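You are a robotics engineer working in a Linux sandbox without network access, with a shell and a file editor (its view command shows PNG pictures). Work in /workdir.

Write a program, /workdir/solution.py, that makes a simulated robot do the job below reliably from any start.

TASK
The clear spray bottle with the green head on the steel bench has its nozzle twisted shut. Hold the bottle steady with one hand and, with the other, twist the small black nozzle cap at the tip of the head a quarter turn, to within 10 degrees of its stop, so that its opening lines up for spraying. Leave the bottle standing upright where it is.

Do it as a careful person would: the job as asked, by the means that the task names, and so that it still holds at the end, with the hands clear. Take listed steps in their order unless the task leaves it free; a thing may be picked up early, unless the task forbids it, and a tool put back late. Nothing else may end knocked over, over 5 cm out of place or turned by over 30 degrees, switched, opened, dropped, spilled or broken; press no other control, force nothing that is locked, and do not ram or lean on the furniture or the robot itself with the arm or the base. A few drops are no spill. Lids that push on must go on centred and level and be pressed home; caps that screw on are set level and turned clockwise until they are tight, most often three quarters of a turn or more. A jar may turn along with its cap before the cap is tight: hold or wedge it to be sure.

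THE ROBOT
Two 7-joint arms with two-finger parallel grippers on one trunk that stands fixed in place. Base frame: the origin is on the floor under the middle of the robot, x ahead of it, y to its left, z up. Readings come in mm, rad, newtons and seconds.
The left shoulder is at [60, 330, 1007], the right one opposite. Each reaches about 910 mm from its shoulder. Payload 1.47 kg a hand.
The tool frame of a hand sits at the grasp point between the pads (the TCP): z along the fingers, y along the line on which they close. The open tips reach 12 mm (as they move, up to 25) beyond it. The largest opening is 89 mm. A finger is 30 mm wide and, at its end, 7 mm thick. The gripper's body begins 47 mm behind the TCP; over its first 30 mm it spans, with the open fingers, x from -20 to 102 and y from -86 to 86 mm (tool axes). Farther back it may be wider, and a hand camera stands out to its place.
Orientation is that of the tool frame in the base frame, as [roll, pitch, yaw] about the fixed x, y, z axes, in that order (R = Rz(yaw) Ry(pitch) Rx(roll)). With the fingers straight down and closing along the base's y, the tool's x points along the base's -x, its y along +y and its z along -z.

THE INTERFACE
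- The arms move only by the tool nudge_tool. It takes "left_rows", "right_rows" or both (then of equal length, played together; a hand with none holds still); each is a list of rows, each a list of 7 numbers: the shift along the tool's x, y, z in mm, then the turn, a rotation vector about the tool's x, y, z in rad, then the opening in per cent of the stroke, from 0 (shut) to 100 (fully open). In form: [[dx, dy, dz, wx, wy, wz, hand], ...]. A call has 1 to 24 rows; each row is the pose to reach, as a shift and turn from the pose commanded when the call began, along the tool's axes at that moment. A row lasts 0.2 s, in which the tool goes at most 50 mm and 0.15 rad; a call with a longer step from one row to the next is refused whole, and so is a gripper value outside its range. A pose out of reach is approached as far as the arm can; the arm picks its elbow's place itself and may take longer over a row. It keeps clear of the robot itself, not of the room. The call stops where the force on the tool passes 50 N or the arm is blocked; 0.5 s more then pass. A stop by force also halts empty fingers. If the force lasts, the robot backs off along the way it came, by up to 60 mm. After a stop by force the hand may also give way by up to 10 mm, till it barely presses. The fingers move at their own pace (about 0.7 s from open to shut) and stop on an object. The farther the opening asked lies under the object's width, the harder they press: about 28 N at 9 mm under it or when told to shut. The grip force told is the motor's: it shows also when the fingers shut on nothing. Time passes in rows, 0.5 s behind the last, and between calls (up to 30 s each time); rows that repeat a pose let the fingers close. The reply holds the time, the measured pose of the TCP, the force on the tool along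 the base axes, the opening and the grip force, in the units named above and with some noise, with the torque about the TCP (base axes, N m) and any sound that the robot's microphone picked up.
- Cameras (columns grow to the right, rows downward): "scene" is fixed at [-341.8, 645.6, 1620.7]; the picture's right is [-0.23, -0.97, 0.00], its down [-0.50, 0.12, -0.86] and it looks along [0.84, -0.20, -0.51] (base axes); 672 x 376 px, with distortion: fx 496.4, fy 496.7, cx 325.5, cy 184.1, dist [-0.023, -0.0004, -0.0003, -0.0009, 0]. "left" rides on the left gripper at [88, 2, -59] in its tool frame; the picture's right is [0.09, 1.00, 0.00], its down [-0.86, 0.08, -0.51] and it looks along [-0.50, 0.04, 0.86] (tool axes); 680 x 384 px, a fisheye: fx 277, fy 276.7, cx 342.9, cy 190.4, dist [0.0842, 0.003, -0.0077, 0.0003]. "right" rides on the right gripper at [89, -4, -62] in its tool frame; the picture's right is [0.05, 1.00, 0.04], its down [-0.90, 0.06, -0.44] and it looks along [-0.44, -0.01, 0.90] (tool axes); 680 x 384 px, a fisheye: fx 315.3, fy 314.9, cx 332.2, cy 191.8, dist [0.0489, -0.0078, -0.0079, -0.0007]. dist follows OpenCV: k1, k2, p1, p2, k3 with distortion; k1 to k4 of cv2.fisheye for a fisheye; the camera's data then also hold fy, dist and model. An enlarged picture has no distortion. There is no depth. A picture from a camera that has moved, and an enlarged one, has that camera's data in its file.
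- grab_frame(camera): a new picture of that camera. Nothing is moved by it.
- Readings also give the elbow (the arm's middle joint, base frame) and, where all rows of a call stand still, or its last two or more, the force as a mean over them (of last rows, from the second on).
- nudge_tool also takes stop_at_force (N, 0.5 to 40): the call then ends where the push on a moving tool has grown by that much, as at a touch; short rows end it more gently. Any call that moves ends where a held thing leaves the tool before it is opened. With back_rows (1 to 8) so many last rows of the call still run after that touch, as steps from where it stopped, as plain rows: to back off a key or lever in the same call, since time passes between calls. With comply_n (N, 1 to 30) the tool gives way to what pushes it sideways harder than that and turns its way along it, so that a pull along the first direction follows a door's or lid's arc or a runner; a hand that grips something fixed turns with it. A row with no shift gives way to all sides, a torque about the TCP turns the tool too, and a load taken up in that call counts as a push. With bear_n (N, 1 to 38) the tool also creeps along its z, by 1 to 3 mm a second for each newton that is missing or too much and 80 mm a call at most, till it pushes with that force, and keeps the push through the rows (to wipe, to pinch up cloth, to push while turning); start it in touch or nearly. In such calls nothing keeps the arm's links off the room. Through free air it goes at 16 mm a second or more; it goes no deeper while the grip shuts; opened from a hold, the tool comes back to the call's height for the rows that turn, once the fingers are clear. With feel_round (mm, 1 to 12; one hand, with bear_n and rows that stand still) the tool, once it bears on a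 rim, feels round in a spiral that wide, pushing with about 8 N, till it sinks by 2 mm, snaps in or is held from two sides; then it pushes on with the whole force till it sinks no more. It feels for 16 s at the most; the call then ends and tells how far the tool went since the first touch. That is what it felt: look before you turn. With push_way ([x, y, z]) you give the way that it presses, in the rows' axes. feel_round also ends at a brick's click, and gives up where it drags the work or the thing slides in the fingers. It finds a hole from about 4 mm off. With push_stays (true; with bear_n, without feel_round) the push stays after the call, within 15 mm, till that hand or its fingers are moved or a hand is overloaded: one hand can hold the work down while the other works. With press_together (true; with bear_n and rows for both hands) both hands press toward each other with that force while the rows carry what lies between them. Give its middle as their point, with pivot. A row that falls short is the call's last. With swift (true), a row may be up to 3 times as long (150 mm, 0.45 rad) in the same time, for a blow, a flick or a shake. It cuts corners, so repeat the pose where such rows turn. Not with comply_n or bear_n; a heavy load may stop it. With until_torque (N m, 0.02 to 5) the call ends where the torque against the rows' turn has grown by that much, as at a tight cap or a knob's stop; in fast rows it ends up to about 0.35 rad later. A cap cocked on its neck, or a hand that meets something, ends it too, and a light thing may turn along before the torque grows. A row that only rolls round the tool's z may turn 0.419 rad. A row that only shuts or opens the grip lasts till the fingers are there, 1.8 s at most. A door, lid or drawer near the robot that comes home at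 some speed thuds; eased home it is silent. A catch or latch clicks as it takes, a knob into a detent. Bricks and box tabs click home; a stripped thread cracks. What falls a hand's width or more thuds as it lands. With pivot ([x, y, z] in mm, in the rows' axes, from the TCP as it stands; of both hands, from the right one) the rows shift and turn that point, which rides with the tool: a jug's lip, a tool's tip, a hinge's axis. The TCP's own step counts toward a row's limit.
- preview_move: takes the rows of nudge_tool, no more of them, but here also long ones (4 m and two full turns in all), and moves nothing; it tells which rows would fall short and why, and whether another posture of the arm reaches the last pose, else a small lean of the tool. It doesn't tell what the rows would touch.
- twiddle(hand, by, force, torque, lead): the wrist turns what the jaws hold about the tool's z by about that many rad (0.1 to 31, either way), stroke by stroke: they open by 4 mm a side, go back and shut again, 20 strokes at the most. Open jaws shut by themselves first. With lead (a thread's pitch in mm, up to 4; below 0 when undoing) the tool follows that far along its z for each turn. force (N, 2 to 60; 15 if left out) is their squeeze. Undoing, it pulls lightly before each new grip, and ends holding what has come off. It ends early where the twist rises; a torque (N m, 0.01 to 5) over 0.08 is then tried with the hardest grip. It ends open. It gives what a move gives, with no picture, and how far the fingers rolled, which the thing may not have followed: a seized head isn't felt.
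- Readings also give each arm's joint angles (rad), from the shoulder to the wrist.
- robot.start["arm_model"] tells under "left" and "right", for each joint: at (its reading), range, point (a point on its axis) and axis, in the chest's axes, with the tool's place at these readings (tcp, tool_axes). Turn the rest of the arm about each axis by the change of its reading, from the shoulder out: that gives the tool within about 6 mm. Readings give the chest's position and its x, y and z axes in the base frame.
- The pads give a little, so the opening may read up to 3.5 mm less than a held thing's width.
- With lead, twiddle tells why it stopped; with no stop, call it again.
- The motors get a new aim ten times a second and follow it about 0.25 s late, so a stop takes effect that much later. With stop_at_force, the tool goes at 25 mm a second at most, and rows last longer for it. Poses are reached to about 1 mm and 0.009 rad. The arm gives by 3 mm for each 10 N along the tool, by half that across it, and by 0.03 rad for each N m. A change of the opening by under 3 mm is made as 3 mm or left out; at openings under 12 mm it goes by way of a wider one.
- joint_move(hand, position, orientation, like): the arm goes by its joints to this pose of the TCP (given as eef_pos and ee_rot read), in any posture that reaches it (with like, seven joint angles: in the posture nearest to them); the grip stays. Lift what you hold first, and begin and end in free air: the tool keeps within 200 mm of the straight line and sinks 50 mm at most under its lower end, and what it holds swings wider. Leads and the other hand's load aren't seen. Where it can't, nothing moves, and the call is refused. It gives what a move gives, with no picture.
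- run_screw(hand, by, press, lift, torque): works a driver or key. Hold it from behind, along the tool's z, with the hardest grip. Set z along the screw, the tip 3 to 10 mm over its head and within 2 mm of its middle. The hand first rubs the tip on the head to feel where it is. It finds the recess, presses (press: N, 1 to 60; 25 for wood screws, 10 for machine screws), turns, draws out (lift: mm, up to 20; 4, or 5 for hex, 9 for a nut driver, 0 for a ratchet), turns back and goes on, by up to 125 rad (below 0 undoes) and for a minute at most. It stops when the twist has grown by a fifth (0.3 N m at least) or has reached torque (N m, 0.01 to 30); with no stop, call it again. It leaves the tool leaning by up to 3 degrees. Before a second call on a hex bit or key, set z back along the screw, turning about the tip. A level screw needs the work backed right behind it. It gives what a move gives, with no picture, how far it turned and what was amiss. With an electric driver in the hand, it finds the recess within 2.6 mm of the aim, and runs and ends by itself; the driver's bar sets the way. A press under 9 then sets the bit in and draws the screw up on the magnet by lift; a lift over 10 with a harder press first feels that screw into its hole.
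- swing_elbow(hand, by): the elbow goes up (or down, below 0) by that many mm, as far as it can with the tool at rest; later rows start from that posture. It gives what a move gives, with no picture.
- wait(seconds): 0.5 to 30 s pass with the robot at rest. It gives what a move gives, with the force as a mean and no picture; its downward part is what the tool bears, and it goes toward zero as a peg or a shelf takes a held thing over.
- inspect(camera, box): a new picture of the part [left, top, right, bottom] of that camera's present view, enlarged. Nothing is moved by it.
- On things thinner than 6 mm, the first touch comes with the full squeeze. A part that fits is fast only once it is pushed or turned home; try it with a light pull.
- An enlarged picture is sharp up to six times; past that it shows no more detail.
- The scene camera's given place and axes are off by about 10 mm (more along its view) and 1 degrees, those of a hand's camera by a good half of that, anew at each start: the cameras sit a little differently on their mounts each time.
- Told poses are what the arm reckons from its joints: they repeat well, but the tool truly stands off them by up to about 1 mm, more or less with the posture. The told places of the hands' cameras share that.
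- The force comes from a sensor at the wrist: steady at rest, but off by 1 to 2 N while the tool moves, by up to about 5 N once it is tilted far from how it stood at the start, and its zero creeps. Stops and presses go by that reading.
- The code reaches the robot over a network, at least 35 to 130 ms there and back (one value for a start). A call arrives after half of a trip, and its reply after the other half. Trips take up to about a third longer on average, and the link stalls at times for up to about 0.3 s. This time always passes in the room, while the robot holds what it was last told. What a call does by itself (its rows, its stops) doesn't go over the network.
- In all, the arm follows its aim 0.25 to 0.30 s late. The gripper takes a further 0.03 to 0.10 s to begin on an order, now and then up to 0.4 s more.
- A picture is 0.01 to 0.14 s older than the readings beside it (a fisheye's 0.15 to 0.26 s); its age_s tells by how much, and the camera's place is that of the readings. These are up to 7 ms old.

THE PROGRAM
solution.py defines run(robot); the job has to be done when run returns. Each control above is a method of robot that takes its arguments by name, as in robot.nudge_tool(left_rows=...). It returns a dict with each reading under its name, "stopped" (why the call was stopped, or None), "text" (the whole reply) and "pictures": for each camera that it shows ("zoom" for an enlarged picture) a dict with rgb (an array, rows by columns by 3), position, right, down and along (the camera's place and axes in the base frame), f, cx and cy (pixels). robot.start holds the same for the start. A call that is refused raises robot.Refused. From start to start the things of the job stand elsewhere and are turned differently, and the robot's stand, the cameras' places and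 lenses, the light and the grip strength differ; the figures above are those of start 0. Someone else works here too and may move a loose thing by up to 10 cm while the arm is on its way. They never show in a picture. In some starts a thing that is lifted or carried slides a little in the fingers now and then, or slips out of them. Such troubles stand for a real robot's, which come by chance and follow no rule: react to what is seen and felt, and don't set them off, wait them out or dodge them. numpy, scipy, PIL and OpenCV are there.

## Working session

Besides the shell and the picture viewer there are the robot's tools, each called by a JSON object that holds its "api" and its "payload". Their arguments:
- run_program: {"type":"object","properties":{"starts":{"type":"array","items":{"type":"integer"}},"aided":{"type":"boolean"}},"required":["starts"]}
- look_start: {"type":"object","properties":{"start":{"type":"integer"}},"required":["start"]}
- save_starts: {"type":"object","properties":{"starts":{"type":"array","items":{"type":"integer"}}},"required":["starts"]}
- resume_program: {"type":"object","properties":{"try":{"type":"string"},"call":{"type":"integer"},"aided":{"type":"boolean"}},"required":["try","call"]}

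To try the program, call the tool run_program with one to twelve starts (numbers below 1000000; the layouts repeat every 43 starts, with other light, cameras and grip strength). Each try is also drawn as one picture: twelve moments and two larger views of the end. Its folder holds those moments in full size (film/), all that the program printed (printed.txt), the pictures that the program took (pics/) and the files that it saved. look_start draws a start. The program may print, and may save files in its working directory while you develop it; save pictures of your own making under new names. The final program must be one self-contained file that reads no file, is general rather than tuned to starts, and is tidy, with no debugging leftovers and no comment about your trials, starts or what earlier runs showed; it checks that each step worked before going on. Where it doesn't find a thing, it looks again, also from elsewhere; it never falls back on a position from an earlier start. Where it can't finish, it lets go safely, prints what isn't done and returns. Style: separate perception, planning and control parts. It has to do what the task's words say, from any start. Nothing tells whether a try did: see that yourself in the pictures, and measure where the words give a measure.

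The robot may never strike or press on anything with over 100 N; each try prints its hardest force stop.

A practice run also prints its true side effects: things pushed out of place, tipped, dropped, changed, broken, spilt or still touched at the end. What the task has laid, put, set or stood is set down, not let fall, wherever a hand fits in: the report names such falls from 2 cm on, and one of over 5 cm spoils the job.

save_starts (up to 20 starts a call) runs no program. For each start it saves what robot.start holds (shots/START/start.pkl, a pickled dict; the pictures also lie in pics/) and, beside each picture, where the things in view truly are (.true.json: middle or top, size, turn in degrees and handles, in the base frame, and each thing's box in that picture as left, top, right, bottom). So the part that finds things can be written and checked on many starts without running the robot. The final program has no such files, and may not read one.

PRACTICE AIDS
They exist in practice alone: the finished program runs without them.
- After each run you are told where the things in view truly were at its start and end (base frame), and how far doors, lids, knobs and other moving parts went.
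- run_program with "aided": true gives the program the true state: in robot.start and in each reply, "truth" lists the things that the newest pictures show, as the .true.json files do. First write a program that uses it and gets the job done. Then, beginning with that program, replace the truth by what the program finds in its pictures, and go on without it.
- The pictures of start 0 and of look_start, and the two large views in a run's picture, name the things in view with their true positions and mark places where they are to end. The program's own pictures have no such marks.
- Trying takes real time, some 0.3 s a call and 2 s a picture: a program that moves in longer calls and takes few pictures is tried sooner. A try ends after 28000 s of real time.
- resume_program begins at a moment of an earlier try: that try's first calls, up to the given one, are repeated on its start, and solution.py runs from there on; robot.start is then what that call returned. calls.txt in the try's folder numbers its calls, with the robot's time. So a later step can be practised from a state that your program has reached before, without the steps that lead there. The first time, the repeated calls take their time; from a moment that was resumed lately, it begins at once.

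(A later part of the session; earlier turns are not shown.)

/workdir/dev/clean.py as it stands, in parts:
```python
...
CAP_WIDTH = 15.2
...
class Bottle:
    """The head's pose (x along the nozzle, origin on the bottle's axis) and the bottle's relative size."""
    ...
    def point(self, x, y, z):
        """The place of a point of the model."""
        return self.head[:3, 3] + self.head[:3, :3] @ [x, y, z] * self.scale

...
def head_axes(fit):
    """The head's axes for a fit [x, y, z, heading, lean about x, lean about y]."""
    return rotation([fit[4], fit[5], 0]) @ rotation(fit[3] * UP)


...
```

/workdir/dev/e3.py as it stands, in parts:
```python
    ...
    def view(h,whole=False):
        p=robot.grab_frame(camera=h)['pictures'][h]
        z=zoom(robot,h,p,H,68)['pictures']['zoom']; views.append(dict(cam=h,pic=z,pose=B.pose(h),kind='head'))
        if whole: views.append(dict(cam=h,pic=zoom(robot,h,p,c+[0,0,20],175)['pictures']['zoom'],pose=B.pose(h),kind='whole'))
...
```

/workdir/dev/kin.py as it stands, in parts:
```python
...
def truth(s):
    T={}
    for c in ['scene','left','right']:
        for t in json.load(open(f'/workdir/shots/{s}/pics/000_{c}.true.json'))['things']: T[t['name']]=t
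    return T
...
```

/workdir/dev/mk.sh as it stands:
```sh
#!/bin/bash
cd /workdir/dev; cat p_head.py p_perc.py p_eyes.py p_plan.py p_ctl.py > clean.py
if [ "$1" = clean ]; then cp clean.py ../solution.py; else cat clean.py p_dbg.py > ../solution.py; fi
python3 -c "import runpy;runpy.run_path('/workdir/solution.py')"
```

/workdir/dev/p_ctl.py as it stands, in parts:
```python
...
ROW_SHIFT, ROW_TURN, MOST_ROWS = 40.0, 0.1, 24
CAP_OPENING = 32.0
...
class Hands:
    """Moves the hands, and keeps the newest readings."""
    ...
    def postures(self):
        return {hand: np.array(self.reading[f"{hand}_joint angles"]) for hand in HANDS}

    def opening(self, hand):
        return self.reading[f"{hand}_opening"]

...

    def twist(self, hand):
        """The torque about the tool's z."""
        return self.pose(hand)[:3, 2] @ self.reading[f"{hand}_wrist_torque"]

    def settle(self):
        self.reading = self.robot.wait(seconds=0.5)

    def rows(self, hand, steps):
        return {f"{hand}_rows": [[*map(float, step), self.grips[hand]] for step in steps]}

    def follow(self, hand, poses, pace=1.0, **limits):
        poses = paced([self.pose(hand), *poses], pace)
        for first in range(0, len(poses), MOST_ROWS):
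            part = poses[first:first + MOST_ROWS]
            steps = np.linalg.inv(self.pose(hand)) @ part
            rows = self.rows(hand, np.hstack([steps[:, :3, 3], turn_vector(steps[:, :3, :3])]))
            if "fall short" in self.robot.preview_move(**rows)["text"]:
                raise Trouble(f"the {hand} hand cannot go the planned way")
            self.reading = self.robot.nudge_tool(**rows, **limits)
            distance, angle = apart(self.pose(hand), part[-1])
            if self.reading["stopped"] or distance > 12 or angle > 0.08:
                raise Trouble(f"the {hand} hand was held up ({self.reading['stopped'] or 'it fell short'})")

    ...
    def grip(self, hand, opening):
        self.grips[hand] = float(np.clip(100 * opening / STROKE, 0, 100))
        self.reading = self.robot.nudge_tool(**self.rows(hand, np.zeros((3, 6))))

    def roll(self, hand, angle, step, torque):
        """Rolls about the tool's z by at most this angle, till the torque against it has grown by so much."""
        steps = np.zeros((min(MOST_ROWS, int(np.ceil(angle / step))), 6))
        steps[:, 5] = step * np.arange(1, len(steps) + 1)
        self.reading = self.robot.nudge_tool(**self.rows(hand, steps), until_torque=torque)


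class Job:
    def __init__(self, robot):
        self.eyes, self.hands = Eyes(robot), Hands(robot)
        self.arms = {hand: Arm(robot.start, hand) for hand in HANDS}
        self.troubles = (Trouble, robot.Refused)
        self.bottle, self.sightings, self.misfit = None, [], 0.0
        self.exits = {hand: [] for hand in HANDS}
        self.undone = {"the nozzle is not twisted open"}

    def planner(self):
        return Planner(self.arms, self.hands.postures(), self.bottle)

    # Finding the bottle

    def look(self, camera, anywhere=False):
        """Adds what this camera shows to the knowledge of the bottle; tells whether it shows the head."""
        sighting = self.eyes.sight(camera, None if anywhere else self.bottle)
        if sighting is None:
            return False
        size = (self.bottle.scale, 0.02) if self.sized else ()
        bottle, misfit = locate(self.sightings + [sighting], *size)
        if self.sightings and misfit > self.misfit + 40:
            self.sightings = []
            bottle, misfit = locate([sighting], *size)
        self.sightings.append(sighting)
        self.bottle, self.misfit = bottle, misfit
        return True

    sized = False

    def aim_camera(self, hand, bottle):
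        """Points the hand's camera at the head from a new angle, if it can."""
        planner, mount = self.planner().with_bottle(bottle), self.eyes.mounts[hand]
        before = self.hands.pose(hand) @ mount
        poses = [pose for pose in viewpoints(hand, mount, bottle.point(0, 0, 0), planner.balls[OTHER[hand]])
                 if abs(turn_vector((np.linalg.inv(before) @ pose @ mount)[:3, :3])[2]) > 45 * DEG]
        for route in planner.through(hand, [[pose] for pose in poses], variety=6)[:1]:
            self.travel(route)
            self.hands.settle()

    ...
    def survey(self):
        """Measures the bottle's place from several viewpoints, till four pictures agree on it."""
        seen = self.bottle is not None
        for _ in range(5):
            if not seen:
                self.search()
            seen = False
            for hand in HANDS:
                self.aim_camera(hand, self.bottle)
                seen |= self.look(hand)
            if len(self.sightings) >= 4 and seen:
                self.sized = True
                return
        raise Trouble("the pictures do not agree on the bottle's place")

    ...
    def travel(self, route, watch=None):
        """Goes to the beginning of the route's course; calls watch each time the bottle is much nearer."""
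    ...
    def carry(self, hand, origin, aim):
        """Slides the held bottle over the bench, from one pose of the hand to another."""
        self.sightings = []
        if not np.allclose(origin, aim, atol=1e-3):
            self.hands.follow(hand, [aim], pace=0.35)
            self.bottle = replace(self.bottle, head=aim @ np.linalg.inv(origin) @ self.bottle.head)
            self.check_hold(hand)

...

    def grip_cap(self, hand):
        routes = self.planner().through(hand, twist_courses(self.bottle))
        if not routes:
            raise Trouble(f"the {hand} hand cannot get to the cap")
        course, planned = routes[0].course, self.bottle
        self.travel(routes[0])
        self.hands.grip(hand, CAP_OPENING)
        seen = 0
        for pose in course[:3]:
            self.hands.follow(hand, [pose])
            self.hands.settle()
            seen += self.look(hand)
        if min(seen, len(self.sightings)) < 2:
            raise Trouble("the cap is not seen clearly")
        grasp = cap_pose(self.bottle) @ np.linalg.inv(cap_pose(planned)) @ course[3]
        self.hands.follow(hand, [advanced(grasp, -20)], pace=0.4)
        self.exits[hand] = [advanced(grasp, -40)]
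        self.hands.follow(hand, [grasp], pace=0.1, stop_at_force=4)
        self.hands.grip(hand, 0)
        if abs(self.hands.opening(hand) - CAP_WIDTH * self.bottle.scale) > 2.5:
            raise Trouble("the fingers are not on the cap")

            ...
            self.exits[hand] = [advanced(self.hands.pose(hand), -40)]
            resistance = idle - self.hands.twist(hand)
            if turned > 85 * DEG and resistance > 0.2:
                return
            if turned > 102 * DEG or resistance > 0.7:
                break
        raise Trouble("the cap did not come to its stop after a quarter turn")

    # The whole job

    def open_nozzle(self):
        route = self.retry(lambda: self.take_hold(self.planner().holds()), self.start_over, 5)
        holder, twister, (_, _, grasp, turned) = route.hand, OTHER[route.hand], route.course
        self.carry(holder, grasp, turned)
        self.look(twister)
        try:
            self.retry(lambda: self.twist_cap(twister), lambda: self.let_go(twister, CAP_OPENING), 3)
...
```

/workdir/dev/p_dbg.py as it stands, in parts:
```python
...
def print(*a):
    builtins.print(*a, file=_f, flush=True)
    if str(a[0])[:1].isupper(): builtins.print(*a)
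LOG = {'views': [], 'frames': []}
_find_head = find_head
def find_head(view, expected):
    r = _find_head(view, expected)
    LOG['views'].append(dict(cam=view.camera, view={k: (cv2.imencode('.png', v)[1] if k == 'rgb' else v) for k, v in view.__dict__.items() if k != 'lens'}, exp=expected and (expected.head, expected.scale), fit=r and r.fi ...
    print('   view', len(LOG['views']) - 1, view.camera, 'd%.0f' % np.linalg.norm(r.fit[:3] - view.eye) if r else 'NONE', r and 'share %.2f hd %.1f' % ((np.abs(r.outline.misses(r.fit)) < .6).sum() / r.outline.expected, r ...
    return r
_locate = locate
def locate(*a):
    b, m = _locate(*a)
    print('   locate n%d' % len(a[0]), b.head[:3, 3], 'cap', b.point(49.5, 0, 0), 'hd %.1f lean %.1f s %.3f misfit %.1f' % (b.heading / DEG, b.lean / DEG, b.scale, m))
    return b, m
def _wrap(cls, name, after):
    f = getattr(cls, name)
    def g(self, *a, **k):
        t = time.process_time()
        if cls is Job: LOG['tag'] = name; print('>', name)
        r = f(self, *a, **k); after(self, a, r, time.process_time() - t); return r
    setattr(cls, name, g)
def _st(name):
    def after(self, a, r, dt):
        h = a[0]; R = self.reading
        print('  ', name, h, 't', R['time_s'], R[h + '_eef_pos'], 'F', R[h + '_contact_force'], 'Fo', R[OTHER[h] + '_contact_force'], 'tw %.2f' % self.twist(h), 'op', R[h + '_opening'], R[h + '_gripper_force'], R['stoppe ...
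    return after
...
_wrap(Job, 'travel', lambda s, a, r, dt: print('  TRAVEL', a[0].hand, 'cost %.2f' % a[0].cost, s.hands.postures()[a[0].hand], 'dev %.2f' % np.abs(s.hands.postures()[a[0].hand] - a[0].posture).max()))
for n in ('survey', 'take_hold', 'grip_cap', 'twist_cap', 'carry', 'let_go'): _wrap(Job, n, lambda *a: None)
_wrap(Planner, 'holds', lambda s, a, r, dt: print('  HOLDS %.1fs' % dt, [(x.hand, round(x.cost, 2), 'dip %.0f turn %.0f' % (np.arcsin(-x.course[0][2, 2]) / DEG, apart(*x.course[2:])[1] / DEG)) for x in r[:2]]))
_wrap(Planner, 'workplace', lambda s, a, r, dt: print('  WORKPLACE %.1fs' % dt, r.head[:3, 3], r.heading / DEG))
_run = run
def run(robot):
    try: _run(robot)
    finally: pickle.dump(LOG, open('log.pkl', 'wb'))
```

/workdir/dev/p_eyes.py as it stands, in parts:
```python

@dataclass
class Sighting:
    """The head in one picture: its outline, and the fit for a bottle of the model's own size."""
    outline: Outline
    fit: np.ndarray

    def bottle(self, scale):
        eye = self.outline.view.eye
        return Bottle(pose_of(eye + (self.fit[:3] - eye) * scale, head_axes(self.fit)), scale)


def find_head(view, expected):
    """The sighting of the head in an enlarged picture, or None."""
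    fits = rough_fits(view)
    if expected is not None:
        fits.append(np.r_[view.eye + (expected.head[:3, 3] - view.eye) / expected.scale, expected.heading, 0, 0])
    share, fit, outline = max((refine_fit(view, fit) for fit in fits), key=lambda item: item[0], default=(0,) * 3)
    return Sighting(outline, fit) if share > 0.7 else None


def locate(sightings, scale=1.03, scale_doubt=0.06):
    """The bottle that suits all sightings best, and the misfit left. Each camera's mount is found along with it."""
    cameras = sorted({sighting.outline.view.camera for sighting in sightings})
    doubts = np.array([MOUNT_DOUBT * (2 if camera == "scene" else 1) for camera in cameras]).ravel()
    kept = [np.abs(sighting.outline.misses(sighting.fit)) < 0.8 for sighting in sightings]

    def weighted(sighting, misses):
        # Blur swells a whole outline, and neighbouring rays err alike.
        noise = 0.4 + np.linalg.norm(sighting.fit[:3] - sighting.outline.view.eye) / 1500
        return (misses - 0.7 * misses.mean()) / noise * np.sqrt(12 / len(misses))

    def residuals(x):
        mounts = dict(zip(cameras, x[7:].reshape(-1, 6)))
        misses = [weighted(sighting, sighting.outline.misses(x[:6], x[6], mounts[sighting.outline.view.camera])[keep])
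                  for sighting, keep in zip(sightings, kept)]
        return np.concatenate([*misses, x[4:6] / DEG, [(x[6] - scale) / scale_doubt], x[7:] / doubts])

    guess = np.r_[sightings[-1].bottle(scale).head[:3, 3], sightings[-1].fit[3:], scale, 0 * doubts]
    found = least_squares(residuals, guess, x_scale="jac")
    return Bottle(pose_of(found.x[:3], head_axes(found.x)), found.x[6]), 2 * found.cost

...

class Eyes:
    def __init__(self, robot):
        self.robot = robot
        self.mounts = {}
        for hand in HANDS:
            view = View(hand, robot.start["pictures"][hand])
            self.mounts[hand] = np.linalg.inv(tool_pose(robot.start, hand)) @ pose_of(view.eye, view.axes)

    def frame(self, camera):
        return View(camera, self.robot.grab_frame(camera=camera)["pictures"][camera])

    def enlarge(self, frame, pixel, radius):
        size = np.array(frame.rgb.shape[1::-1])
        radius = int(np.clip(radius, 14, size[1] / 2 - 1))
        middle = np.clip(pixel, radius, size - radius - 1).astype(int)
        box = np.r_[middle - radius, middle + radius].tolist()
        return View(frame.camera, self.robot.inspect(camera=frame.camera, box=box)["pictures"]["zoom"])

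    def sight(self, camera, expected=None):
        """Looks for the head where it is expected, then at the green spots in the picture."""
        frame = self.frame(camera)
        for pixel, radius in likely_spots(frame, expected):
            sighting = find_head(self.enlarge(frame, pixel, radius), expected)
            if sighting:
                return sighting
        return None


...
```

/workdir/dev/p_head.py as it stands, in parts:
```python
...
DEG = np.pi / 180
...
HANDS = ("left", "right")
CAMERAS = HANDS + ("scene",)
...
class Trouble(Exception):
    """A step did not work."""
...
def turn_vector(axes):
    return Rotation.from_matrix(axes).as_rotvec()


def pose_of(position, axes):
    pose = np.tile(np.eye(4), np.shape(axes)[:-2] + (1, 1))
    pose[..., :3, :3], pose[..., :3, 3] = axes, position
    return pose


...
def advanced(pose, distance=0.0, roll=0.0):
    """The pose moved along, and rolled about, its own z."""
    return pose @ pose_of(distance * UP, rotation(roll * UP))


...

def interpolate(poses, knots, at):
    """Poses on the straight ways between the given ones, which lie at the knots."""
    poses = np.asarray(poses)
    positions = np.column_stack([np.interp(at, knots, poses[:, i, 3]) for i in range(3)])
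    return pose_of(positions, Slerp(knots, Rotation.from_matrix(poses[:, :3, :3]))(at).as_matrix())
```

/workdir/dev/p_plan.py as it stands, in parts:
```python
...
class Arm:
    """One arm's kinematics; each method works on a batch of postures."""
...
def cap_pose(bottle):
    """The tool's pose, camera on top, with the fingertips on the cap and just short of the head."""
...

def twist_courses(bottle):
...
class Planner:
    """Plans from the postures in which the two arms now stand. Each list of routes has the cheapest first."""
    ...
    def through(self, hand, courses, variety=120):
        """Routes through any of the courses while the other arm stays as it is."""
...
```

View /workdir/dev/views.png

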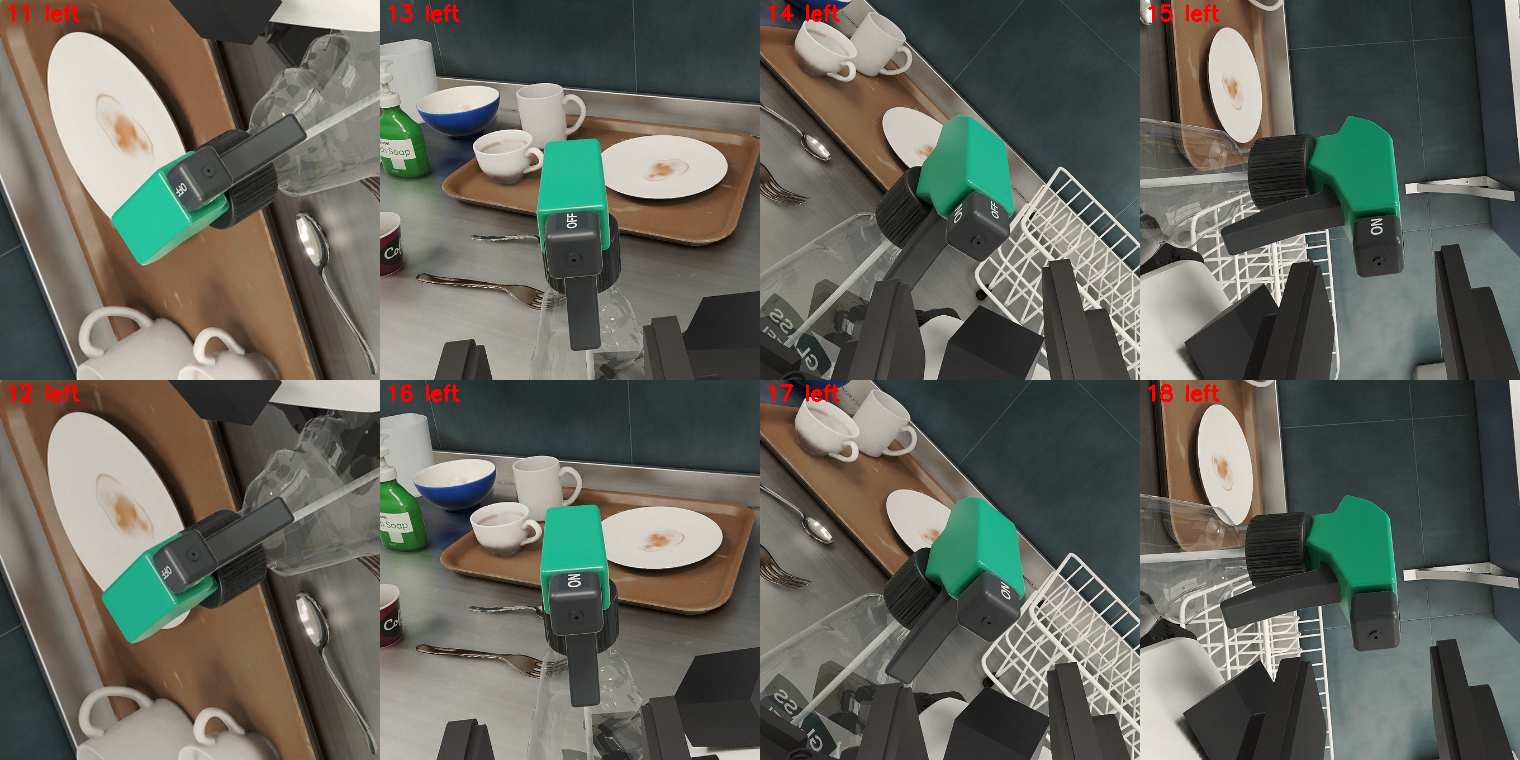

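```bash
cd /workdir; python3 tab.py | head -44; cd dev; python3 - <<'E'
from kin import truth
import numpy as np
o=[]
for s in range(60):
    T=truth(s)
    if 'spray nozzle' not in T: print(s,'none');continue
    n=T['spray nozzle'];b=T['spray bottle']
    d=np.array(n['centre'][:2])-b['centre'][:2]
    o.append((round(float(d@n['axis'][:2]/np.linalg.norm(d)),1),n['now'],tuple(n['shut_open'])))
print(set(o))
E
```

```text
  0 [525.0, 857.0, 939.0] [82.0, 45.0, 239.0] yaw 106.0 z [819.0, 1058.0] nz 270.0 r 49.7 dir -131 now 0.0 [0.0, 90.0] sb sn lb ln rb rn  [-341.8  645.6 1620.7] []
  1 [748.0, 137.0, 931.0] [82.0, 45.0, 237.0] yaw 14.0 z [813.0, 1050.0] nz 267.0 r 49.6 dir 138 now 0.0 [0.0, 90.0] sb sn st sh lb ln lt lh rb rn rt rh  [ 739.5 -572.  1309.5] []
  2 [564.0, 130.0, 1020.0] [90.0, 49.0, 261.0] yaw 21.0 z [890.0, 1150.0] nz 294.0 r 53.8 dir 145 now 0.0 [0.0, 90.0] sb sn st sh lb ln lt lh rb rn rt rh  [ 1025.2 -1440.7  2264.3] []
  3 [793.0, 24.0, 925.0] [81.0, 44.0, 235.0] yaw 52.0 z [807.0, 1042.0] nz 265.0 r 49.2 dir 176 now 0.0 [0.0, 90.0] sb sn st lb ln lt rb rn rt  [ 291.9  474.  1692.2] []
  4 [469.0, -321.0, 931.0] [81.0, 45.0, 236.0] yaw -82.0 z [813.0, 1049.0] nz 267.0 r 48.9 dir 41 now 0.0 [0.0, 90.0] sb sn sh st sb ss sc lb ln lh lt lb ls lc rb rn rh rt rb rs rc  [1226.7 -218.6 1737.9] ['dryer start button', 'sponge', 'clean paper cup']
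  5 [792.0, -59.0, 913.0] [80.0, 44.0, 234.0] yaw -14.0 z [796.0, 1029.0] nz 264.0 r 48.1 dir 110 now 0.0 [0.0, 90.0] sb sn lb ln rb rn  [ 403.8 -858.5 1855.5] []
  6 [824.0, -81.0, 938.0] [83.0, 45.0, 240.0] yaw 57.0 z [818.0, 1058.0] nz 271.0 r 50.0 dir -179 now 0.0 [0.0, 90.0] sb sn lb ln rb rn  [ 172.3  376.9 1635.8] []
  7 [781.0, 124.0, 917.0] [80.0, 44.0, 232.0] yaw -43.0 z [801.0, 1033.0] nz 263.0 r 48.7 dir 81 now 0.0 [0.0, 90.0] sb sn lb ln rb rn  [   2.6 -597.  1902.9] []
  8 [559.0, -30.0, 1041.0] [92.0, 50.0, 266.0] yaw -8.0 z [908.0, 1175.0] nz 301.0 r 55.5 dir 116 now 0.0 [0.0, 90.0] sb sn sh st lb ln lh lt rb rn rh rt  [ 588.6  891.  1769. ] []
  9 [681.0, 43.0, 936.0] [82.0, 45.0, 239.0] yaw 39.0 z [817.0, 1055.0] nz 269.0 r 49.3 dir 162 now 0.0 [0.0, 90.0] sb sn st sh lb ln lt lh rb rn rt rh  [ 385.3  663.7 1521.4] []
 10 [588.0, -73.0, 1035.0] [91.0, 50.0, 265.0] yaw 66.0 z [903.0, 1167.0] nz 299.0 r 54.7 dir -170 now 0.0 [0.0, 90.0] sb sn st sh lb ln lt lh rb rn rt rh  [-608.4 1431.7 2038.3] []
 11 [547.0, -91.0, 920.0] [80.0, 44.0, 233.0] yaw -25.0 z [804.0, 1037.0] nz 263.0 r 48.7 dir 99 now 0.0 [0.0, 90.0] sb sn st sh lb ln lt lh rb rn rt rh  [ 986.3  493.5 1727.8] []
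 12 [705.0, -199.0, 908.0] [79.0, 43.0, 230.0] yaw -16.0 z [794.0, 1023.0] nz 259.0 r 48.4 dir 108 now 0.0 [0.0, 90.0] sb sn sh st lb ln lh lt rb rn rh rt  [ 337.4 -922.5 1850.6] []
 13 [654.0, -106.0, 918.0] [80.0, 44.0, 231.0] yaw 27.0 z [803.0, 1034.0] nz 261.0 r 47.9 dir 151 now 0.0 [0.0, 90.0] sb sn st sh lb ln lt lh rb rn rt rh  [ 400.2  557.1 1504.5] []
 14 [823.0, 41.0, 931.0] [82.0, 45.0, 239.0] yaw 55.0 z [812.0, 1050.0] nz 269.0 r 50.0 dir 179 now 0.0 [0.0, 90.0] sb sn lb ln rb rn  [ 271.1  588.6 1606.6] []
 15 [755.0, 68.0, 1042.0] [91.0, 50.0, 263.0] yaw 95.0 z [911.0, 1174.0] nz 297.0 r 54.7 dir -141 now 0.0 [0.0, 90.0] sb sn lb ln rb rn  [ 865.1  535.3 1711. ] []
 16 [582.0, 18.0, 914.0] [81.0, 44.0, 234.0] yaw 100.0 z [797.0, 1031.0] nz 265.0 r 48.1 dir -136 now 0.0 [0.0, 90.0] sb sn sh lb ln lh rb rn rh  [ 467.5  660.1 1908.1] []
 17 [388.0, -176.0, 1013.0] [89.0, 49.0, 259.0] yaw 10.0 z [883.0, 1143.0] nz 293.0 r 53.0 dir 134 now 0.0 [0.0, 90.0] sb sn sh st lb ln lh lt rb rn rh rt  [ 586.7 1463.7 2290. ] []
 18 [764.0, 51.0, 1038.0] [90.0, 49.0, 261.0] yaw -24.0 z [908.0, 1169.0] nz 294.0 r 53.8 dir 100 now 0.0 [0.0, 90.0] sb sn lb ln rb rn  [ 370.3 -608.6 1629.7] []
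 19 [703.0, -166.0, 928.0] [82.0, 45.0, 237.0] yaw -52.0 z [809.0, 1047.0] nz 269.0 r 48.4 dir 71 now 0.0 [0.0, 90.0] sb sn st sh lb ln lt lh rb rn rt rh  [ 127.8 -589.3 1614.6] []
 20 [680.0, 14.0, 1045.0] [90.0, 50.0, 263.0] yaw 58.0 z [914.0, 1177.0] nz 297.0 r 55.0 dir -178 now 0.0 [0.0, 90.0] sb sn st sh lb ln lt lh rb rn rt rh  [ 130.4  641.1 1523.1] []
 21 [786.0, -15.0, 919.0] [80.0, 44.0, 231.0] yaw 10.0 z [803.0, 1034.0] nz 261.0 r 48.1 dir 134 now 0.0 [0.0, 90.0] sb sn lb ln rb rn  [ 257.7  618.1 1522.6] []
 22 [812.0, 40.0, 1005.0] [89.0, 49.0, 257.0] yaw 78.0 z [876.0, 1133.0] nz 291.0 r 52.9 dir -158 now 0.0 [0.0, 90.0] sb sn lb ln rb rn  [  59.7  651.4 1350. ] []
 23 [769.0, 76.0, 948.0] [83.0, 45.0, 240.0] yaw -60.0 z [828.0, 1068.0] nz 271.0 r 49.2 dir 64 now 0.0 [0.0, 90.0] sb sn lb ln rb rn  [1368.1  750.9 1443.8] []
 24 [663.0, -219.0, 909.0] [79.0, 43.0, 229.0] yaw 20.0 z [795.0, 1024.0] nz 259.0 r 48.0 dir 144 now 0.0 [0.0, 90.0] sb sn st sh lb ln lt lh rb rn rt rh  [ 496.5  409.8 1564.5] []
 25 [634.0, -121.0, 1050.0] [92.0, 50.0, 266.0] yaw 34.0 z [917.0, 1183.0] nz 300.0 r 55.2 dir 158 now 0.0 [0.0, 90.0] sb sn st sh lb ln lt lh rb rn rt rh  [ 587.9  951.8 1578.8] []
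 26 [731.0, 69.0, 923.0] [81.0, 44.0, 234.0] yaw -18.0 z [805.0, 1040.0] nz 265.0 r 48.8 dir 106 now 0.0 [0.0, 90.0] sb sn lb ln rb rn  [1034.6  831.8 1675.3] []
 27 [819.0, -35.0, 903.0] [79.0, 43.0, 228.0] yaw -36.0 z [788.0, 1017.0] nz 258.0 r 48.0 dir 88 now 0.0 [0.0, 90.0] sb sn lb ln rb rn  [ 133.3 -550.9 1518.2] []
 28 [694.0, -99.0, 1006.0] [87.0, 48.0, 254.0] yaw -53.0 z [879.0, 1133.0] nz 287.0 r 52.8 dir 71 now 0.0 [0.0, 90.0] sb sn sh st lb ln lh lt rb rn rh rt  [1109.2  226.6 1495.6] []
 29 [729.0, -137.0, 920.0] [80.0, 44.0, 233.0] yaw 89.0 z [803.0, 1036.0] nz 263.0 r 48.3 dir -147 now 0.0 [0.0, 90.0] sb sn st sh lb ln lt lh rb rn rt rh  [1681.6  462.9 1823.6] []
 30 [611.0, -127.0, 932.0] [81.0, 45.0, 236.0] yaw 87.0 z [815.0, 1050.0] nz 266.0 r 48.9 dir -149 now 0.0 [0.0, 90.0] sb sn st sh lb ln lt lh rb rn rt rh  [1271.2  481.5 1369.3] []
 31 [749.0, -25.0, 929.0] [81.0, 44.0, 234.0] yaw 75.0 z [812.0, 1046.0] nz 265.0 r 48.7 dir -161 now 0.0 [0.0, 90.0] sb sn st sh lb ln lt lh rb rn rt rh  [-268.6  768.  2114.8] []
 32 [697.0, 17.0, 1037.0] [90.0, 50.0, 262.0] yaw -17.0 z [906.0, 1168.0] nz 296.0 r 53.8 dir 108 now 0.0 [0.0, 90.0] sb sn sh st lb ln lh lt rb rn rh rt  [1028.2 1185.4 1997.6] []
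 33 [727.0, -24.0, 1046.0] [91.0, 50.0, 265.0] yaw 37.0 z [913.0, 1178.0] nz 299.0 r 55.0 dir 161 now 0.0 [0.0, 90.0] sb sn st sh lb ln lt lh rb rn rt rh  [ 203.4  631.6 1538.1] []
 34 [699.0, -94.0, 902.0] [79.0, 44.0, 231.0] yaw 2.0 z [786.0, 1017.0] nz 261.0 r 48.0 dir 126 now 0.0 [0.0, 90.0] sb sn sh st lb ln lh lt rb rn rh rt  [ 617.8  511.5 1527.5] []
 35 [741.0, 159.0, 920.0] [80.0, 44.0, 233.0] yaw 80.0 z [804.0, 1037.0] nz 263.0 r 48.3 dir -157 now 0.0 [0.0, 90.0] sb sn lb ln rb rn  [  72.5  535.1 1613.3] []
 36 [589.0, -169.0, 915.0] [80.0, 44.0, 232.0] yaw 42.0 z [800.0, 1031.0] nz 261.0 r 47.5 dir 167 now 0.0 [0.0, 90.0] sb sn st sh lb ln lt lh rb rn rt rh  [ 154.7  432.1 1493.2] []
 37 [644.0, 81.0, 1032.0] [90.0, 50.0, 262.0] yaw 50.0 z [901.0, 1163.0] nz 296.0 r 54.3 dir 174 now 0.0 [0.0, 90.0] sb sn st sh lb ln lt lh rb rn rt rh  [ 885.6 -500.4 1386.9] []
 38 [656.0, -5.0, 1032.0] [91.0, 50.0, 263.0] yaw -12.0 z [901.0, 1164.0] nz 297.0 r 54.8 dir 112 now 0.0 [0.0, 90.0] sb sn st sh lb ln lt lh rb rn rt rh  [1104.4  841.6 1394.9] []
 39 [591.0, -136.0, 999.0] [88.0, 48.0, 255.0] yaw -58.0 z [872.0, 1126.0] nz 287.0 r 52.4 dir 66 now 0.0 [0.0, 90.0] sb sn sh st lb ln lh lt rb rn rh rt  [  85.7 -622.5 1570.8] []
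 40 [617.0, -158.0, 1028.0] [89.0, 49.0, 259.0] yaw 36.0 z [899.0, 1158.0] nz 292.0 r 54.1 dir 160 now 0.0 [0.0, 90.0] sb sn st sh lb ln lt lh rb rn rt rh  [ 416.7  565.5 1483.4] []
 41 [587.0, -13.0, 1012.0] [89.0, 49.0, 259.0] yaw 17.0 z [882.0, 1142.0] nz 293.0 r 54.0 dir 140 now 0.0 [0.0, 90.0] sb sn st sh lb ln lt lh rb rn rt rh  [  73.9 1148.7 2051.7] []
 42 [736.0, -74.0, 1033.0] [91.0, 50.0, 265.0] yaw -12.0 z [901.0, 1165.0] nz 298.0 r 54.8 dir 112 now 0.0 [0.0, 90.0] sb sn lb ln rb rn  [ 996.7 1586.1 2290.4] []
 43 [525.0, 857.0, 939.0] [82.0, 45.0, 239.0] yaw 106.0 z [819.0, 1058.0] nz 270.0 r 49.7 dir -131 now 0.0 [0.0, 90.0] sb sn lb ln rb rn  [-323.3  567.6 1724.6] []
{(-1.0, 0.0, (0.0, 90.0))}Exception ignored on flushing sys.stdout:
BrokenPipeError: [Errno 32] Broken pipe
```

View /workdir/start0/pics/000_scene.png

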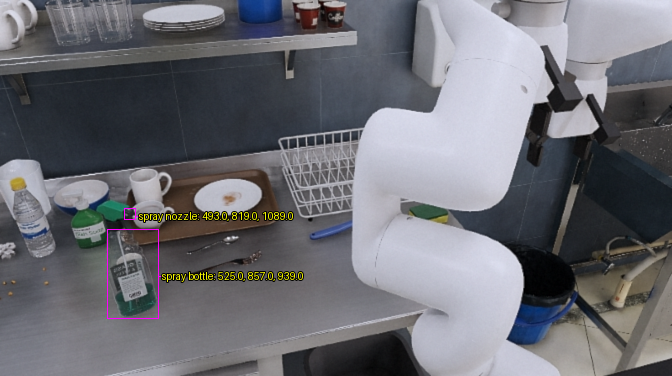

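```bash
cd /workdir/dev; python3 - <<'E'
s=open('p_eyes.py').read()
a=s.index('def locate(');b=s.index('class Eyes:')
s=s[:a]+'''@dataclass
class Calibration:
    """The bottle's relative size and each camera's offset (shift, turn) on its mount, and how well they are known."""
    values: np.ndarray
    weights: np.ndarray

    @classmethod
    def nominal(cls):
        mount = np.array([4, 4, 7, 0.6 * DEG, 0.6 * DEG, 0.6 * DEG])
        return cls(np.r_[1.03, np.zeros(18)], np.diag(1 / np.r_[0.06, mount, mount, 2 * mount]))


def locate(sightings, known):
    """The bottle and the calibration that suit the sightings and the known calibration best, and the misfit left."""
    kept = [np.abs(sighting.outline.misses(sighting.fit)) < 0.8 for sighting in sightings]

    def weighted(sighting, misses):
        # Blur swells a whole outline, and neighbouring rays err alike.
        noise = 0.4 + np.linalg.norm(sighting.fit[:3] - sighting.outline.view.eye) / 1500
        return (misses - 0.7 * misses.mean()) / noise * np.sqrt(12 / len(misses))

    def residuals(x):
        mounts = dict(zip(CAMERAS, x[7:].reshape(-1, 6)))
        misses = [weighted(sighting, sighting.outline.misses(x[:6], x[6], mounts[sighting.outline.view.camera])[keep])
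                  for sighting, keep in zip(sightings, kept)]
        return np.concatenate([*misses, x[4:6] / DEG, known.weights @ (x[6:] - known.values)])

    guess = np.r_[sightings[-1].place(known.values[0]), sightings[-1].fit[3:], known.values]
    found = least_squares(residuals, guess, x_scale="jac")
    calibration = Calibration(found.x[6:], np.linalg.qr(found.jac, mode="r")[6:, 6:])
    return Bottle(pose_of(found.x[:3], head_axes(found.x)), found.x[6]), calibration, 2 * found.cost


class Tracker:
    """What the pictures tell of the bottle. When it moves, its place is forgotten; the calibration stays."""

    def __init__(self):
        self.bottle, self.calibration = None, Calibration.nominal()
        self.sightings, self.known, self.misfit = [], self.calibration, 0.0

    def forget_place(self):
        self.sightings, self.known, self.misfit = [], self.calibration, 0.0

    def add(self, sighting):
        result = locate(self.sightings + [sighting], self.known)
        if self.sightings and result[2] > self.misfit + 30:
            self.forget_place()
            result = locate([sighting], self.known)
        eye = sighting.outline.view.eye
        if all(np.linalg.norm(earlier.outline.view.eye - eye) > 10 for earlier in self.sightings):
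            self.sightings.append(sighting)
            self.bottle, self.calibration, self.misfit = result


'''+s[b:]
s=s.replace('''    def bottle(self, scale):
        eye = self.outline.view.eye
        return Bottle(pose_of(eye + (self.fit[:3] - eye) * scale, head_axes(self.fit)), scale)
''','''    def place(self, scale):
        eye = self.outline.view.eye
        return eye + (self.fit[:3] - eye) * scale
''')
open('p_eyes.py','w').write(s)

s=open('p_ctl.py').read()
a=s.index('    def roll(self');b=s.index('    def aim_camera(')
s=s[:a]+'''    def roll(self, hand, angle, step, torque):
        """Rolls about the tool's z by this angle, or till so much torque resists; tells whether it did resist."""
        begin, rolled = self.pose(hand), 0.0
        calls = int(np.ceil(angle / step / MOST_ROWS))
        for aim in np.linspace(0, angle, max(calls, 0) + 1)[1:]:
            poses = [advanced(begin, roll=roll) for roll in np.arange(aim, rolled, -step)[MOST_ROWS - 1::-1]]
            self.reading = self.robot.nudge_tool(**self.rows(hand, poses), until_torque=torque)
            rolled = roll_between(begin, self.pose(hand))
            if "torque" in (self.reading["stopped"] or ""):
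                return True
            if self.reading["stopped"] or rolled < aim - 0.08:
                raise Trouble(f"the {hand} wrist was held up")
        return False


class Job:
    def __init__(self, robot):
        self.eyes, self.tracker, self.hands = Eyes(robot), Tracker(), Hands(robot)
        self.arms = {hand: Arm(robot.start, hand) for hand in HANDS}
        self.troubles = (Trouble, robot.Refused)
        self.exits = {hand: [] for hand in HANDS}
        self.twisted = 0.0
        self.undone = {"the nozzle is not twisted open"}

    @property
    def bottle(self):
        return self.tracker.bottle

    def planner(self):
        return Planner(self.arms, self.hands.postures(), self.bottle)

    # Finding the bottle

    def look(self, camera, anywhere=False):
        """Adds what this camera shows to the knowledge of the bottle; tells whether it shows the head."""
        sighting = self.eyes.sight(camera, None if anywhere else self.bottle)
        if sighting:
            self.tracker.add(sighting)
        return sighting is not None

'''+s[b:]
s=s.replace('''    def twist(self, hand):
        """The torque about the tool's z."""
        return self.pose(hand)[:3, 2] @ self.reading[f"{hand}_wrist_torque"]

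''','')
s=s.replace('''    def rows(self, hand, steps):
        return {f"{hand}_rows": [[*map(float, step), self.grips[hand]] for step in steps]}
''','''    def rows(self, hand, poses):
        steps = np.linalg.inv(self.pose(hand)) @ np.array(poses)
        rows = np.column_stack([steps[:, :3, 3], turn_vector(steps[:, :3, :3]), [self.grips[hand]] * len(steps)])
        return {f"{hand}_rows": rows.tolist()}
''')
s=s.replace('''            steps = np.linalg.inv(self.pose(hand)) @ part
            rows = self.rows(hand, np.hstack([steps[:, :3, 3], turn_vector(steps[:, :3, :3])]))
''','''            rows = self.rows(hand, part)
''')
s=s.replace("self.rows(hand, np.zeros((3, 6)))","self.rows(hand, [self.pose(hand)] * 3)")
s=s.replace('''            if len(self.sightings) >= 4 and seen:
                self.sized = True
''','''            if len(self.tracker.sightings) >= 4 and seen:
''')
s=s.replace('''        self.sightings = []
        if not np.allclose''','''        self.tracker.forget_place()
        if not np.allclose''').replace("self.bottle = replace(self.bottle, head=aim","self.tracker.bottle = replace(self.bottle, head=aim")
a=s.index('    def grip_cap(');b=s.index('    # The whole job')
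s=s[:a]+'''    def face_cap(self, hand):
        """Brings the hand before the cap and measures the cap from there; gives the pose in which to grip it."""
        routes = self.planner().through(hand, twist_courses(self.bottle))
        if not routes:
            raise Trouble(f"the {hand} hand cannot get to the cap")
        course, planned = routes[0].course, self.bottle
        self.travel(routes[0])
        self.hands.grip(hand, CAP_OPENING)
        seen = 0
        for pose in course[:3]:
            self.hands.follow(hand, [pose])
            self.hands.settle()
            seen += self.look(hand)
        if min(seen, len(self.tracker.sightings)) < 2:
            raise Trouble("the cap is not seen clearly")
        grasp = cap_pose(self.bottle) @ np.linalg.inv(cap_pose(planned)) @ course[3]
        self.hands.follow(hand, [advanced(grasp, -20)], pace=0.4)
        return grasp

    def turn_to_stop(self, hand):
        """Turns the gripped cap, gently over the last part; tells whether it met its stop after a quarter turn."""
        begin = self.hands.pose(hand)
        try:
            resisted = (self.hands.roll(hand, 82 * DEG - self.twisted, step=0.04, torque=0.2)
                        or self.hands.roll(hand, 16 * DEG, step=0.012, torque=0.12))
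        finally:
            self.twisted += roll_between(begin, self.hands.pose(hand))
            self.exits[hand] = [advanced(self.hands.pose(hand), -40)]
        if not resisted:
            raise Trouble("the cap met no stop")
        return self.twisted > 81 * DEG

    def twist_cap(self, hand):
        """Grips the cap and twists it open. Fingers that miss it go deeper; those that catch the head, less deep."""
        grasp = self.face_cap(hand)
        self.tracker.forget_place()
        for _ in range(4):
            self.exits[hand] = [advanced(grasp, -40)]
            self.hands.follow(hand, [grasp], pace=0.1, stop_at_force=4)
            self.hands.grip(hand, 0)
            excess = self.hands.opening(hand) - CAP_WIDTH * self.bottle.scale
            if abs(excess) < 2 and self.turn_to_stop(hand):
                return
            self.hands.grip(hand, CAP_OPENING)
            grasp = advanced(self.hands.pose(hand), 4 if excess <= -2 else -3)
        raise Trouble("the fingers cannot turn the cap")

'''+s[b:]
open('p_ctl.py','w').write(s)

s=open('p_head.py').read()
s=s.replace('''def interpolate(''','''def roll_between(first, second):
    return turn_vector(first[:3, :3].T @ second[:3, :3])[2]


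def interpolate(''')
open('p_head.py','w').write(s)
s=open('p_ctl.py').read()
s=s.replace("abs(turn_vector((np.linalg.inv(before) @ pose @ mount)[:3, :3])[2]) > 45 * DEG","abs(roll_between(before, pose @ mount)) > 45 * DEG")
open('p_ctl.py','w').write(s)

s=open('p_dbg.py').read()
s=s.replace("b, m = _locate(*a)","b, c, m = _locate(*a)").replace("return b, m\n","return b, c, m\n")
s=s.replace("b.scale, m))","b.scale, m), truth_text(b))")
s=s.replace("self.twist(h)","(self.pose(h)[:3, 2] @ R[h + '_wrist_torque'])").replace("'grip_cap'","'face_cap'")
s=s.replace("tag=LOG.get('tag'))","tag=LOG.get('tag'), truth=dict(TRUTH))")
s=s.replace("_find_head = find_head","""TRUTH = {}
def truth_text(b):
    if 'spray nozzle' not in TRUTH: return ''
    n = TRUTH['spray nozzle']; t = TRUTH.get('spray bottle', {})
    return 'ERR %s true hd %.0f tilt %s now %s' % ((b.point(49.5, 0, 0) - n['centre']) @ b.head[:3, :3], (t.get('yaw', 0) + 123.7 + 180) % 360 - 180, t.get('tilt'), n['now'])
class Spy:
    def __init__(s, r): s.r = r; s.start = r.start; s.Refused = r.Refused
    def __getattr__(s, n):
        def f(**k):
            r = getattr(s.r, n)(**k); T = r.get('truth')
            if T:
                for t in (T['things'] if isinstance(T, dict) else T): TRUTH[t['name']] = t
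            return r
        return f
_find_head = find_head""")
s=s.replace("try: _run(robot)","try: _run(Spy(robot))")
s=s.replace("_run = run","_wrap(Job, 'turn_to_stop', lambda s, a, r, dt: print('TWISTED %.1f' % (s.twisted / DEG), r))\n_wrap(Tracker, 'forget_place', lambda s, a, r, dt: (print('   forget'), LOG.setdefault('forgets', []).append(len(LOG['views']))))\n_run = run")
open('p_dbg.py','w').write(s)
E
./mk.sh; grep -rn "truth" /workdir/dev/e*.py /workdir/e*.py 2>/dev/null | head -5
```

```text
/workdir/dev/e1.py:2:    B=Bot(robot); T={t['name']:t for t in robot.start['truth']}
/workdir/dev/e1.py:13:    r=B.setgrip('right',45); print(r['truth'])
/workdir/dev/e1.py:19:    r=B.setgrip('left',0); print(r['truth'])
/workdir/dev/e1.py:22:        r=B.upd(robot.nudge_tool(left_rows=[[0,0,0,0,0,0.233*k/3,0] for k in (1,2,3,3,3)],until_torque=0.6),'turn','left'); print([t.get('now') for t in r['truth']], r['right_contact_force'],r['right_wrist_torque'],r['text'][-150:])
/workdir/dev/e3.py:3:    B=Bot(robot); T={t['name']:t for t in robot.start['truth']}
```

{"api": "run_program", "payload": {"starts": [76,55,44,45,46,48], "aided": true}}

```text
start 76: the program ran to its end; ended at 142 s after 128 calls; force stops 0; side effects: none; picture: runs/014_start76/film.png
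truly, at the start (base frame, mm): spray bottle middle [727.0, -24.0, 1046.0], turned 37.0 degrees; spray nozzle middle [675.0, -6.0, 1212.0], turned to 0.0 degrees (shut 0.0, open 90.0); spray trigger middle [693.0, -12.0, 1181.0], turned to -0.0 degrees (shut 0.0, open 20.0)
truly, at the end (base frame, mm): spray bottle middle [727.0, -24.0, 1046.0], turned 37.0 degrees; spray nozzle middle [675.0, -6.0, 1212.0], turned to 89.9 degrees (shut 0.0, open 90.0); spray trigger middle [693.0, -12.0, 1181.0], turned to -0.0 degrees (shut 0.0, open 20.0); spray head middle [722.0, -22.0, 1189.0], turned 37.0 degrees; dish brush middle [759.0, -344.0, 934.0], turned -134.0 degrees; used fork middle [1030.0, -7.0, 925.0], turned -132.0 degrees
truly, parts that move: spray nozzle turns from 0 (shut) to 90 (open) degrees: 0 at the start, 0 to 89.9 on the way, 89.9 at the end; spray trigger turns from 0 (shut) to 20 (open) degrees: -0 at the start, -0 to -0 on the way, -0 at the end
TWISTED 90.2 True

start 55: the program ran to its end; ended at 147 s after 148 calls; force stops 0; side effects: none; picture: runs/014_start55/film.png
truly, at the start (base frame, mm): spray bottle middle [705.0, -199.0, 908.0], turned -16.0 degrees; spray nozzle middle [690.0, -153.0, 1053.0], turned to 0.0 degrees (shut 0.0, open 90.0); spray trigger middle [695.0, -169.0, 1026.0], turned to -0.0 degrees (shut 0.0, open 20.0); spray head middle [704.0, -194.0, 1033.0], turned -16.0 degrees
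truly, at the end (base frame, mm): spray bottle middle [706.0, -200.0, 908.0], turned -16.0 degrees; spray nozzle middle [692.0, -154.0, 1053.0], turned to 90.0 degrees (shut 0.0, open 90.0); spray trigger middle [697.0, -170.0, 1026.0], turned to -0.0 degrees (shut 0.0, open 20.0); spray head middle [705.0, -195.0, 1033.0], turned -16.0 degrees; dish brush middle [694.0, -366.0, 812.0], turned -143.0 degrees; sponge middle [532.0, -498.0, 809.0]; used fork middle [950.0, -143.0, 804.0], turned -168.0 degrees; used teaspoon middle [980.0, -209.0, 800.0], turned -134.0 degrees
truly, parts that move: spray nozzle turns from 0 (shut) to 90 (open) degrees: 0 at the start, 0 to 90 on the way, 90 at the end; spray trigger turns from 0 (shut) to 20 (open) degrees: -0 at the start, -0 to -0 on the way, -0 at the end; steel bench drawer slides from 0 (shut) to 562 (open) mm: 0 at the start, 0 to 0 on the way, 0 at the end
TWISTED 90.9 True

start 44: the program ran to its end; ended at 89 s after 92 calls; force stops 0; side effects: none; picture: runs/014_start44/film.png
truly, at the start (base frame, mm): spray bottle middle [748.0, 137.0, 931.0], turned 14.0 degrees; spray nozzle middle [711.0, 170.0, 1080.0], turned to 0.0 degrees (shut 0.0, open 90.0)
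truly, at the end (base frame, mm): spray bottle middle [748.0, 137.0, 931.0], turned 14.0 degrees; spray nozzle middle [711.0, 170.0, 1080.0], turned to 0.0 degrees (shut 0.0, open 90.0); spray trigger middle [724.0, 159.0, 1053.0], turned to -0.0 degrees (shut 0.0, open 20.0); spray head middle [744.0, 140.0, 1060.0], turned 14.0 degrees; used fork middle [945.0, 91.0, 823.0], turned -113.0 degrees; dish brush middle [713.0, -233.0, 831.0], turned -150.0 degrees; used teaspoon middle [995.0, 4.0, 819.0], turned -121.0 degrees
truly, parts that move: spray nozzle turns from 0 (shut) to 90 (open) degrees: 0 at the start, 0 to 0 on the way, 0 at the end; spray trigger turns from 0 (shut) to 20 (open) degrees: -0 at the start, -0 to -0 on the way, -0 at the end; steel bench drawer slides from 0 (shut) to 581 (open) mm: 0 at the start, 0 to 0 on the way, 0 at the end
Trying again: the left hand cannot get to the cap.
Trying again: the left hand cannot get to the cap.
Not done: the left hand cannot get to the cap; {'the nozzle is not twisted open'}

start 45: the program ran to its end; ended at 112 s after 116 calls; force stops 0; side effects: none; picture: runs/014_start45/film.png
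truly, at the start (base frame, mm): spray bottle middle [564.0, 130.0, 1020.0], turned 21.0 degrees; spray nozzle middle [520.0, 161.0, 1184.0], turned to 0.0 degrees (shut 0.0, open 90.0); spray head middle [560.0, 134.0, 1161.0], turned 21.0 degrees; spray trigger middle [535.0, 151.0, 1153.0], turned to -0.0 degrees (shut 0.0, open 20.0)
truly, at the end (base frame, mm): spray bottle middle [564.0, 130.0, 1020.0], turned 21.0 degrees; spray nozzle middle [520.0, 161.0, 1184.0], turned to 0.0 degrees (shut 0.0, open 90.0); spray trigger middle [535.0, 151.0, 1153.0], turned to -0.0 degrees (shut 0.0, open 20.0); spray head middle [560.0, 133.0, 1161.0], turned 21.0 degrees; sponge middle [687.0, 107.0, 907.0]; dish brush middle [667.0, 316.0, 910.0], turned -86.0 degrees
truly, parts that move: spray nozzle turns from 0 (shut) to 90 (open) degrees: 0 at the start, 0 to 0 on the way, 0 at the end; spray trigger turns from 0 (shut) to 20 (open) degrees: -0 at the start, -0 to -0 on the way, -0 at the end
Trying again: the cap is not seen clearly.
Trying again: the left hand cannot get to the cap.
Not done: the left hand cannot get to the cap; {'the nozzle is not twisted open'}

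start 46: the program ran to its end; ended at 144 s after 138 calls; force stops 0; side effects: none; picture: runs/014_start46/film.png
truly, at the start (base frame, mm): spray bottle middle [793.0, 24.0, 925.0], turned 52.0 degrees; spray nozzle middle [744.0, 28.0, 1072.0], turned to 0.0 degrees (shut 0.0, open 90.0)
truly, at the end (base frame, mm): spray bottle middle [792.0, 24.0, 925.0], turned 52.0 degrees; spray nozzle middle [744.0, 28.0, 1072.0], turned to 90.0 degrees (shut 0.0, open 90.0); spray trigger middle [760.0, 26.0, 1045.0], turned to -0.0 degrees (shut 0.0, open 20.0); spray head middle [787.0, 25.0, 1052.0], turned 52.0 degrees; dish brush middle [696.0, -233.0, 826.0], turned -146.0 degrees; used teaspoon middle [945.0, -23.0, 814.0], turned -142.0 degrees; used fork middle [919.0, 50.0, 817.0], turned -132.0 degrees; clean paper cup middle [868.0, -307.0, 1318.0], turned -2.0 degrees; dish rack middle [801.0, -443.0, 867.0], turned -132.0 degrees; used plate middle [1072.0, -194.0, 820.0], turned -134.0 degrees; sponge middle [547.0, -405.0, 823.0]; used paper cup middle [1066.0, 121.0, 833.0], turned -180.0 degrees; return tray middle [1118.0, -133.0, 818.0], turned -134.0 degrees; clean paper cup middle [828.0, -378.0, 1318.0], turned -52.0 degrees
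truly, parts that move: spray nozzle turns from 0 (shut) to 90 (open) degrees: 0 at the start, 0 to 90 on the way, 90 at the end; spray trigger turns from 0 (shut) to 20 (open) degrees: -0 at the start, -0 to -0 on the way, -0 at the end; steel bench drawer slides from 0 (shut) to 575 (open) mm: 0 at the start, 0 to 0 on the way, 0 at the end
TWISTED 63.2 False
TWISTED 90.4 True

start 48: the program ran to its end; ended at 155 s after 148 calls; force stops 0; side effects: none; picture: runs/014_start48/film.png
truly, at the start (base frame, mm): spray bottle middle [792.0, -59.0, 913.0], turned -14.0 degrees; spray nozzle middle [775.0, -14.0, 1060.0], turned to 0.0 degrees (shut 0.0, open 90.0)
truly, at the end (base frame, mm): spray bottle middle [792.0, -60.0, 913.0], turned -14.0 degrees; spray nozzle middle [776.0, -14.0, 1060.0], turned to 90.0 degrees (shut 0.0, open 90.0); spray trigger middle [781.0, -30.0, 1032.0], turned to -0.0 degrees (shut 0.0, open 20.0); spray head middle [790.0, -55.0, 1039.0], turned -14.0 degrees; used fork middle [924.0, -76.0, 806.0], turned -99.0 degrees; used teaspoon middle [976.0, -175.0, 802.0], turned -132.0 degrees; dish brush middle [692.0, -357.0, 814.0], turned -150.0 degrees; used paper cup middle [1048.0, -11.0, 822.0], turned -158.0 degrees; steel bench drawer middle [971.0, 10.0, 662.0], slid to 0.0 (shut 0.0, open 573.0)
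truly, parts that move: spray nozzle turns from 0 (shut) to 90 (open) degrees: 0 at the start, 0 to 90 on the way, 90 at the end; spray trigger turns from 0 (shut) to 20 (open) degrees: -0 at the start, -0 to -0 on the way, -0 at the end; steel bench drawer slides from 0 (shut) to 573 (open) mm: 0 at the start, 0 to 0 on the way, 0 at the end
TWISTED 90.8 True
```

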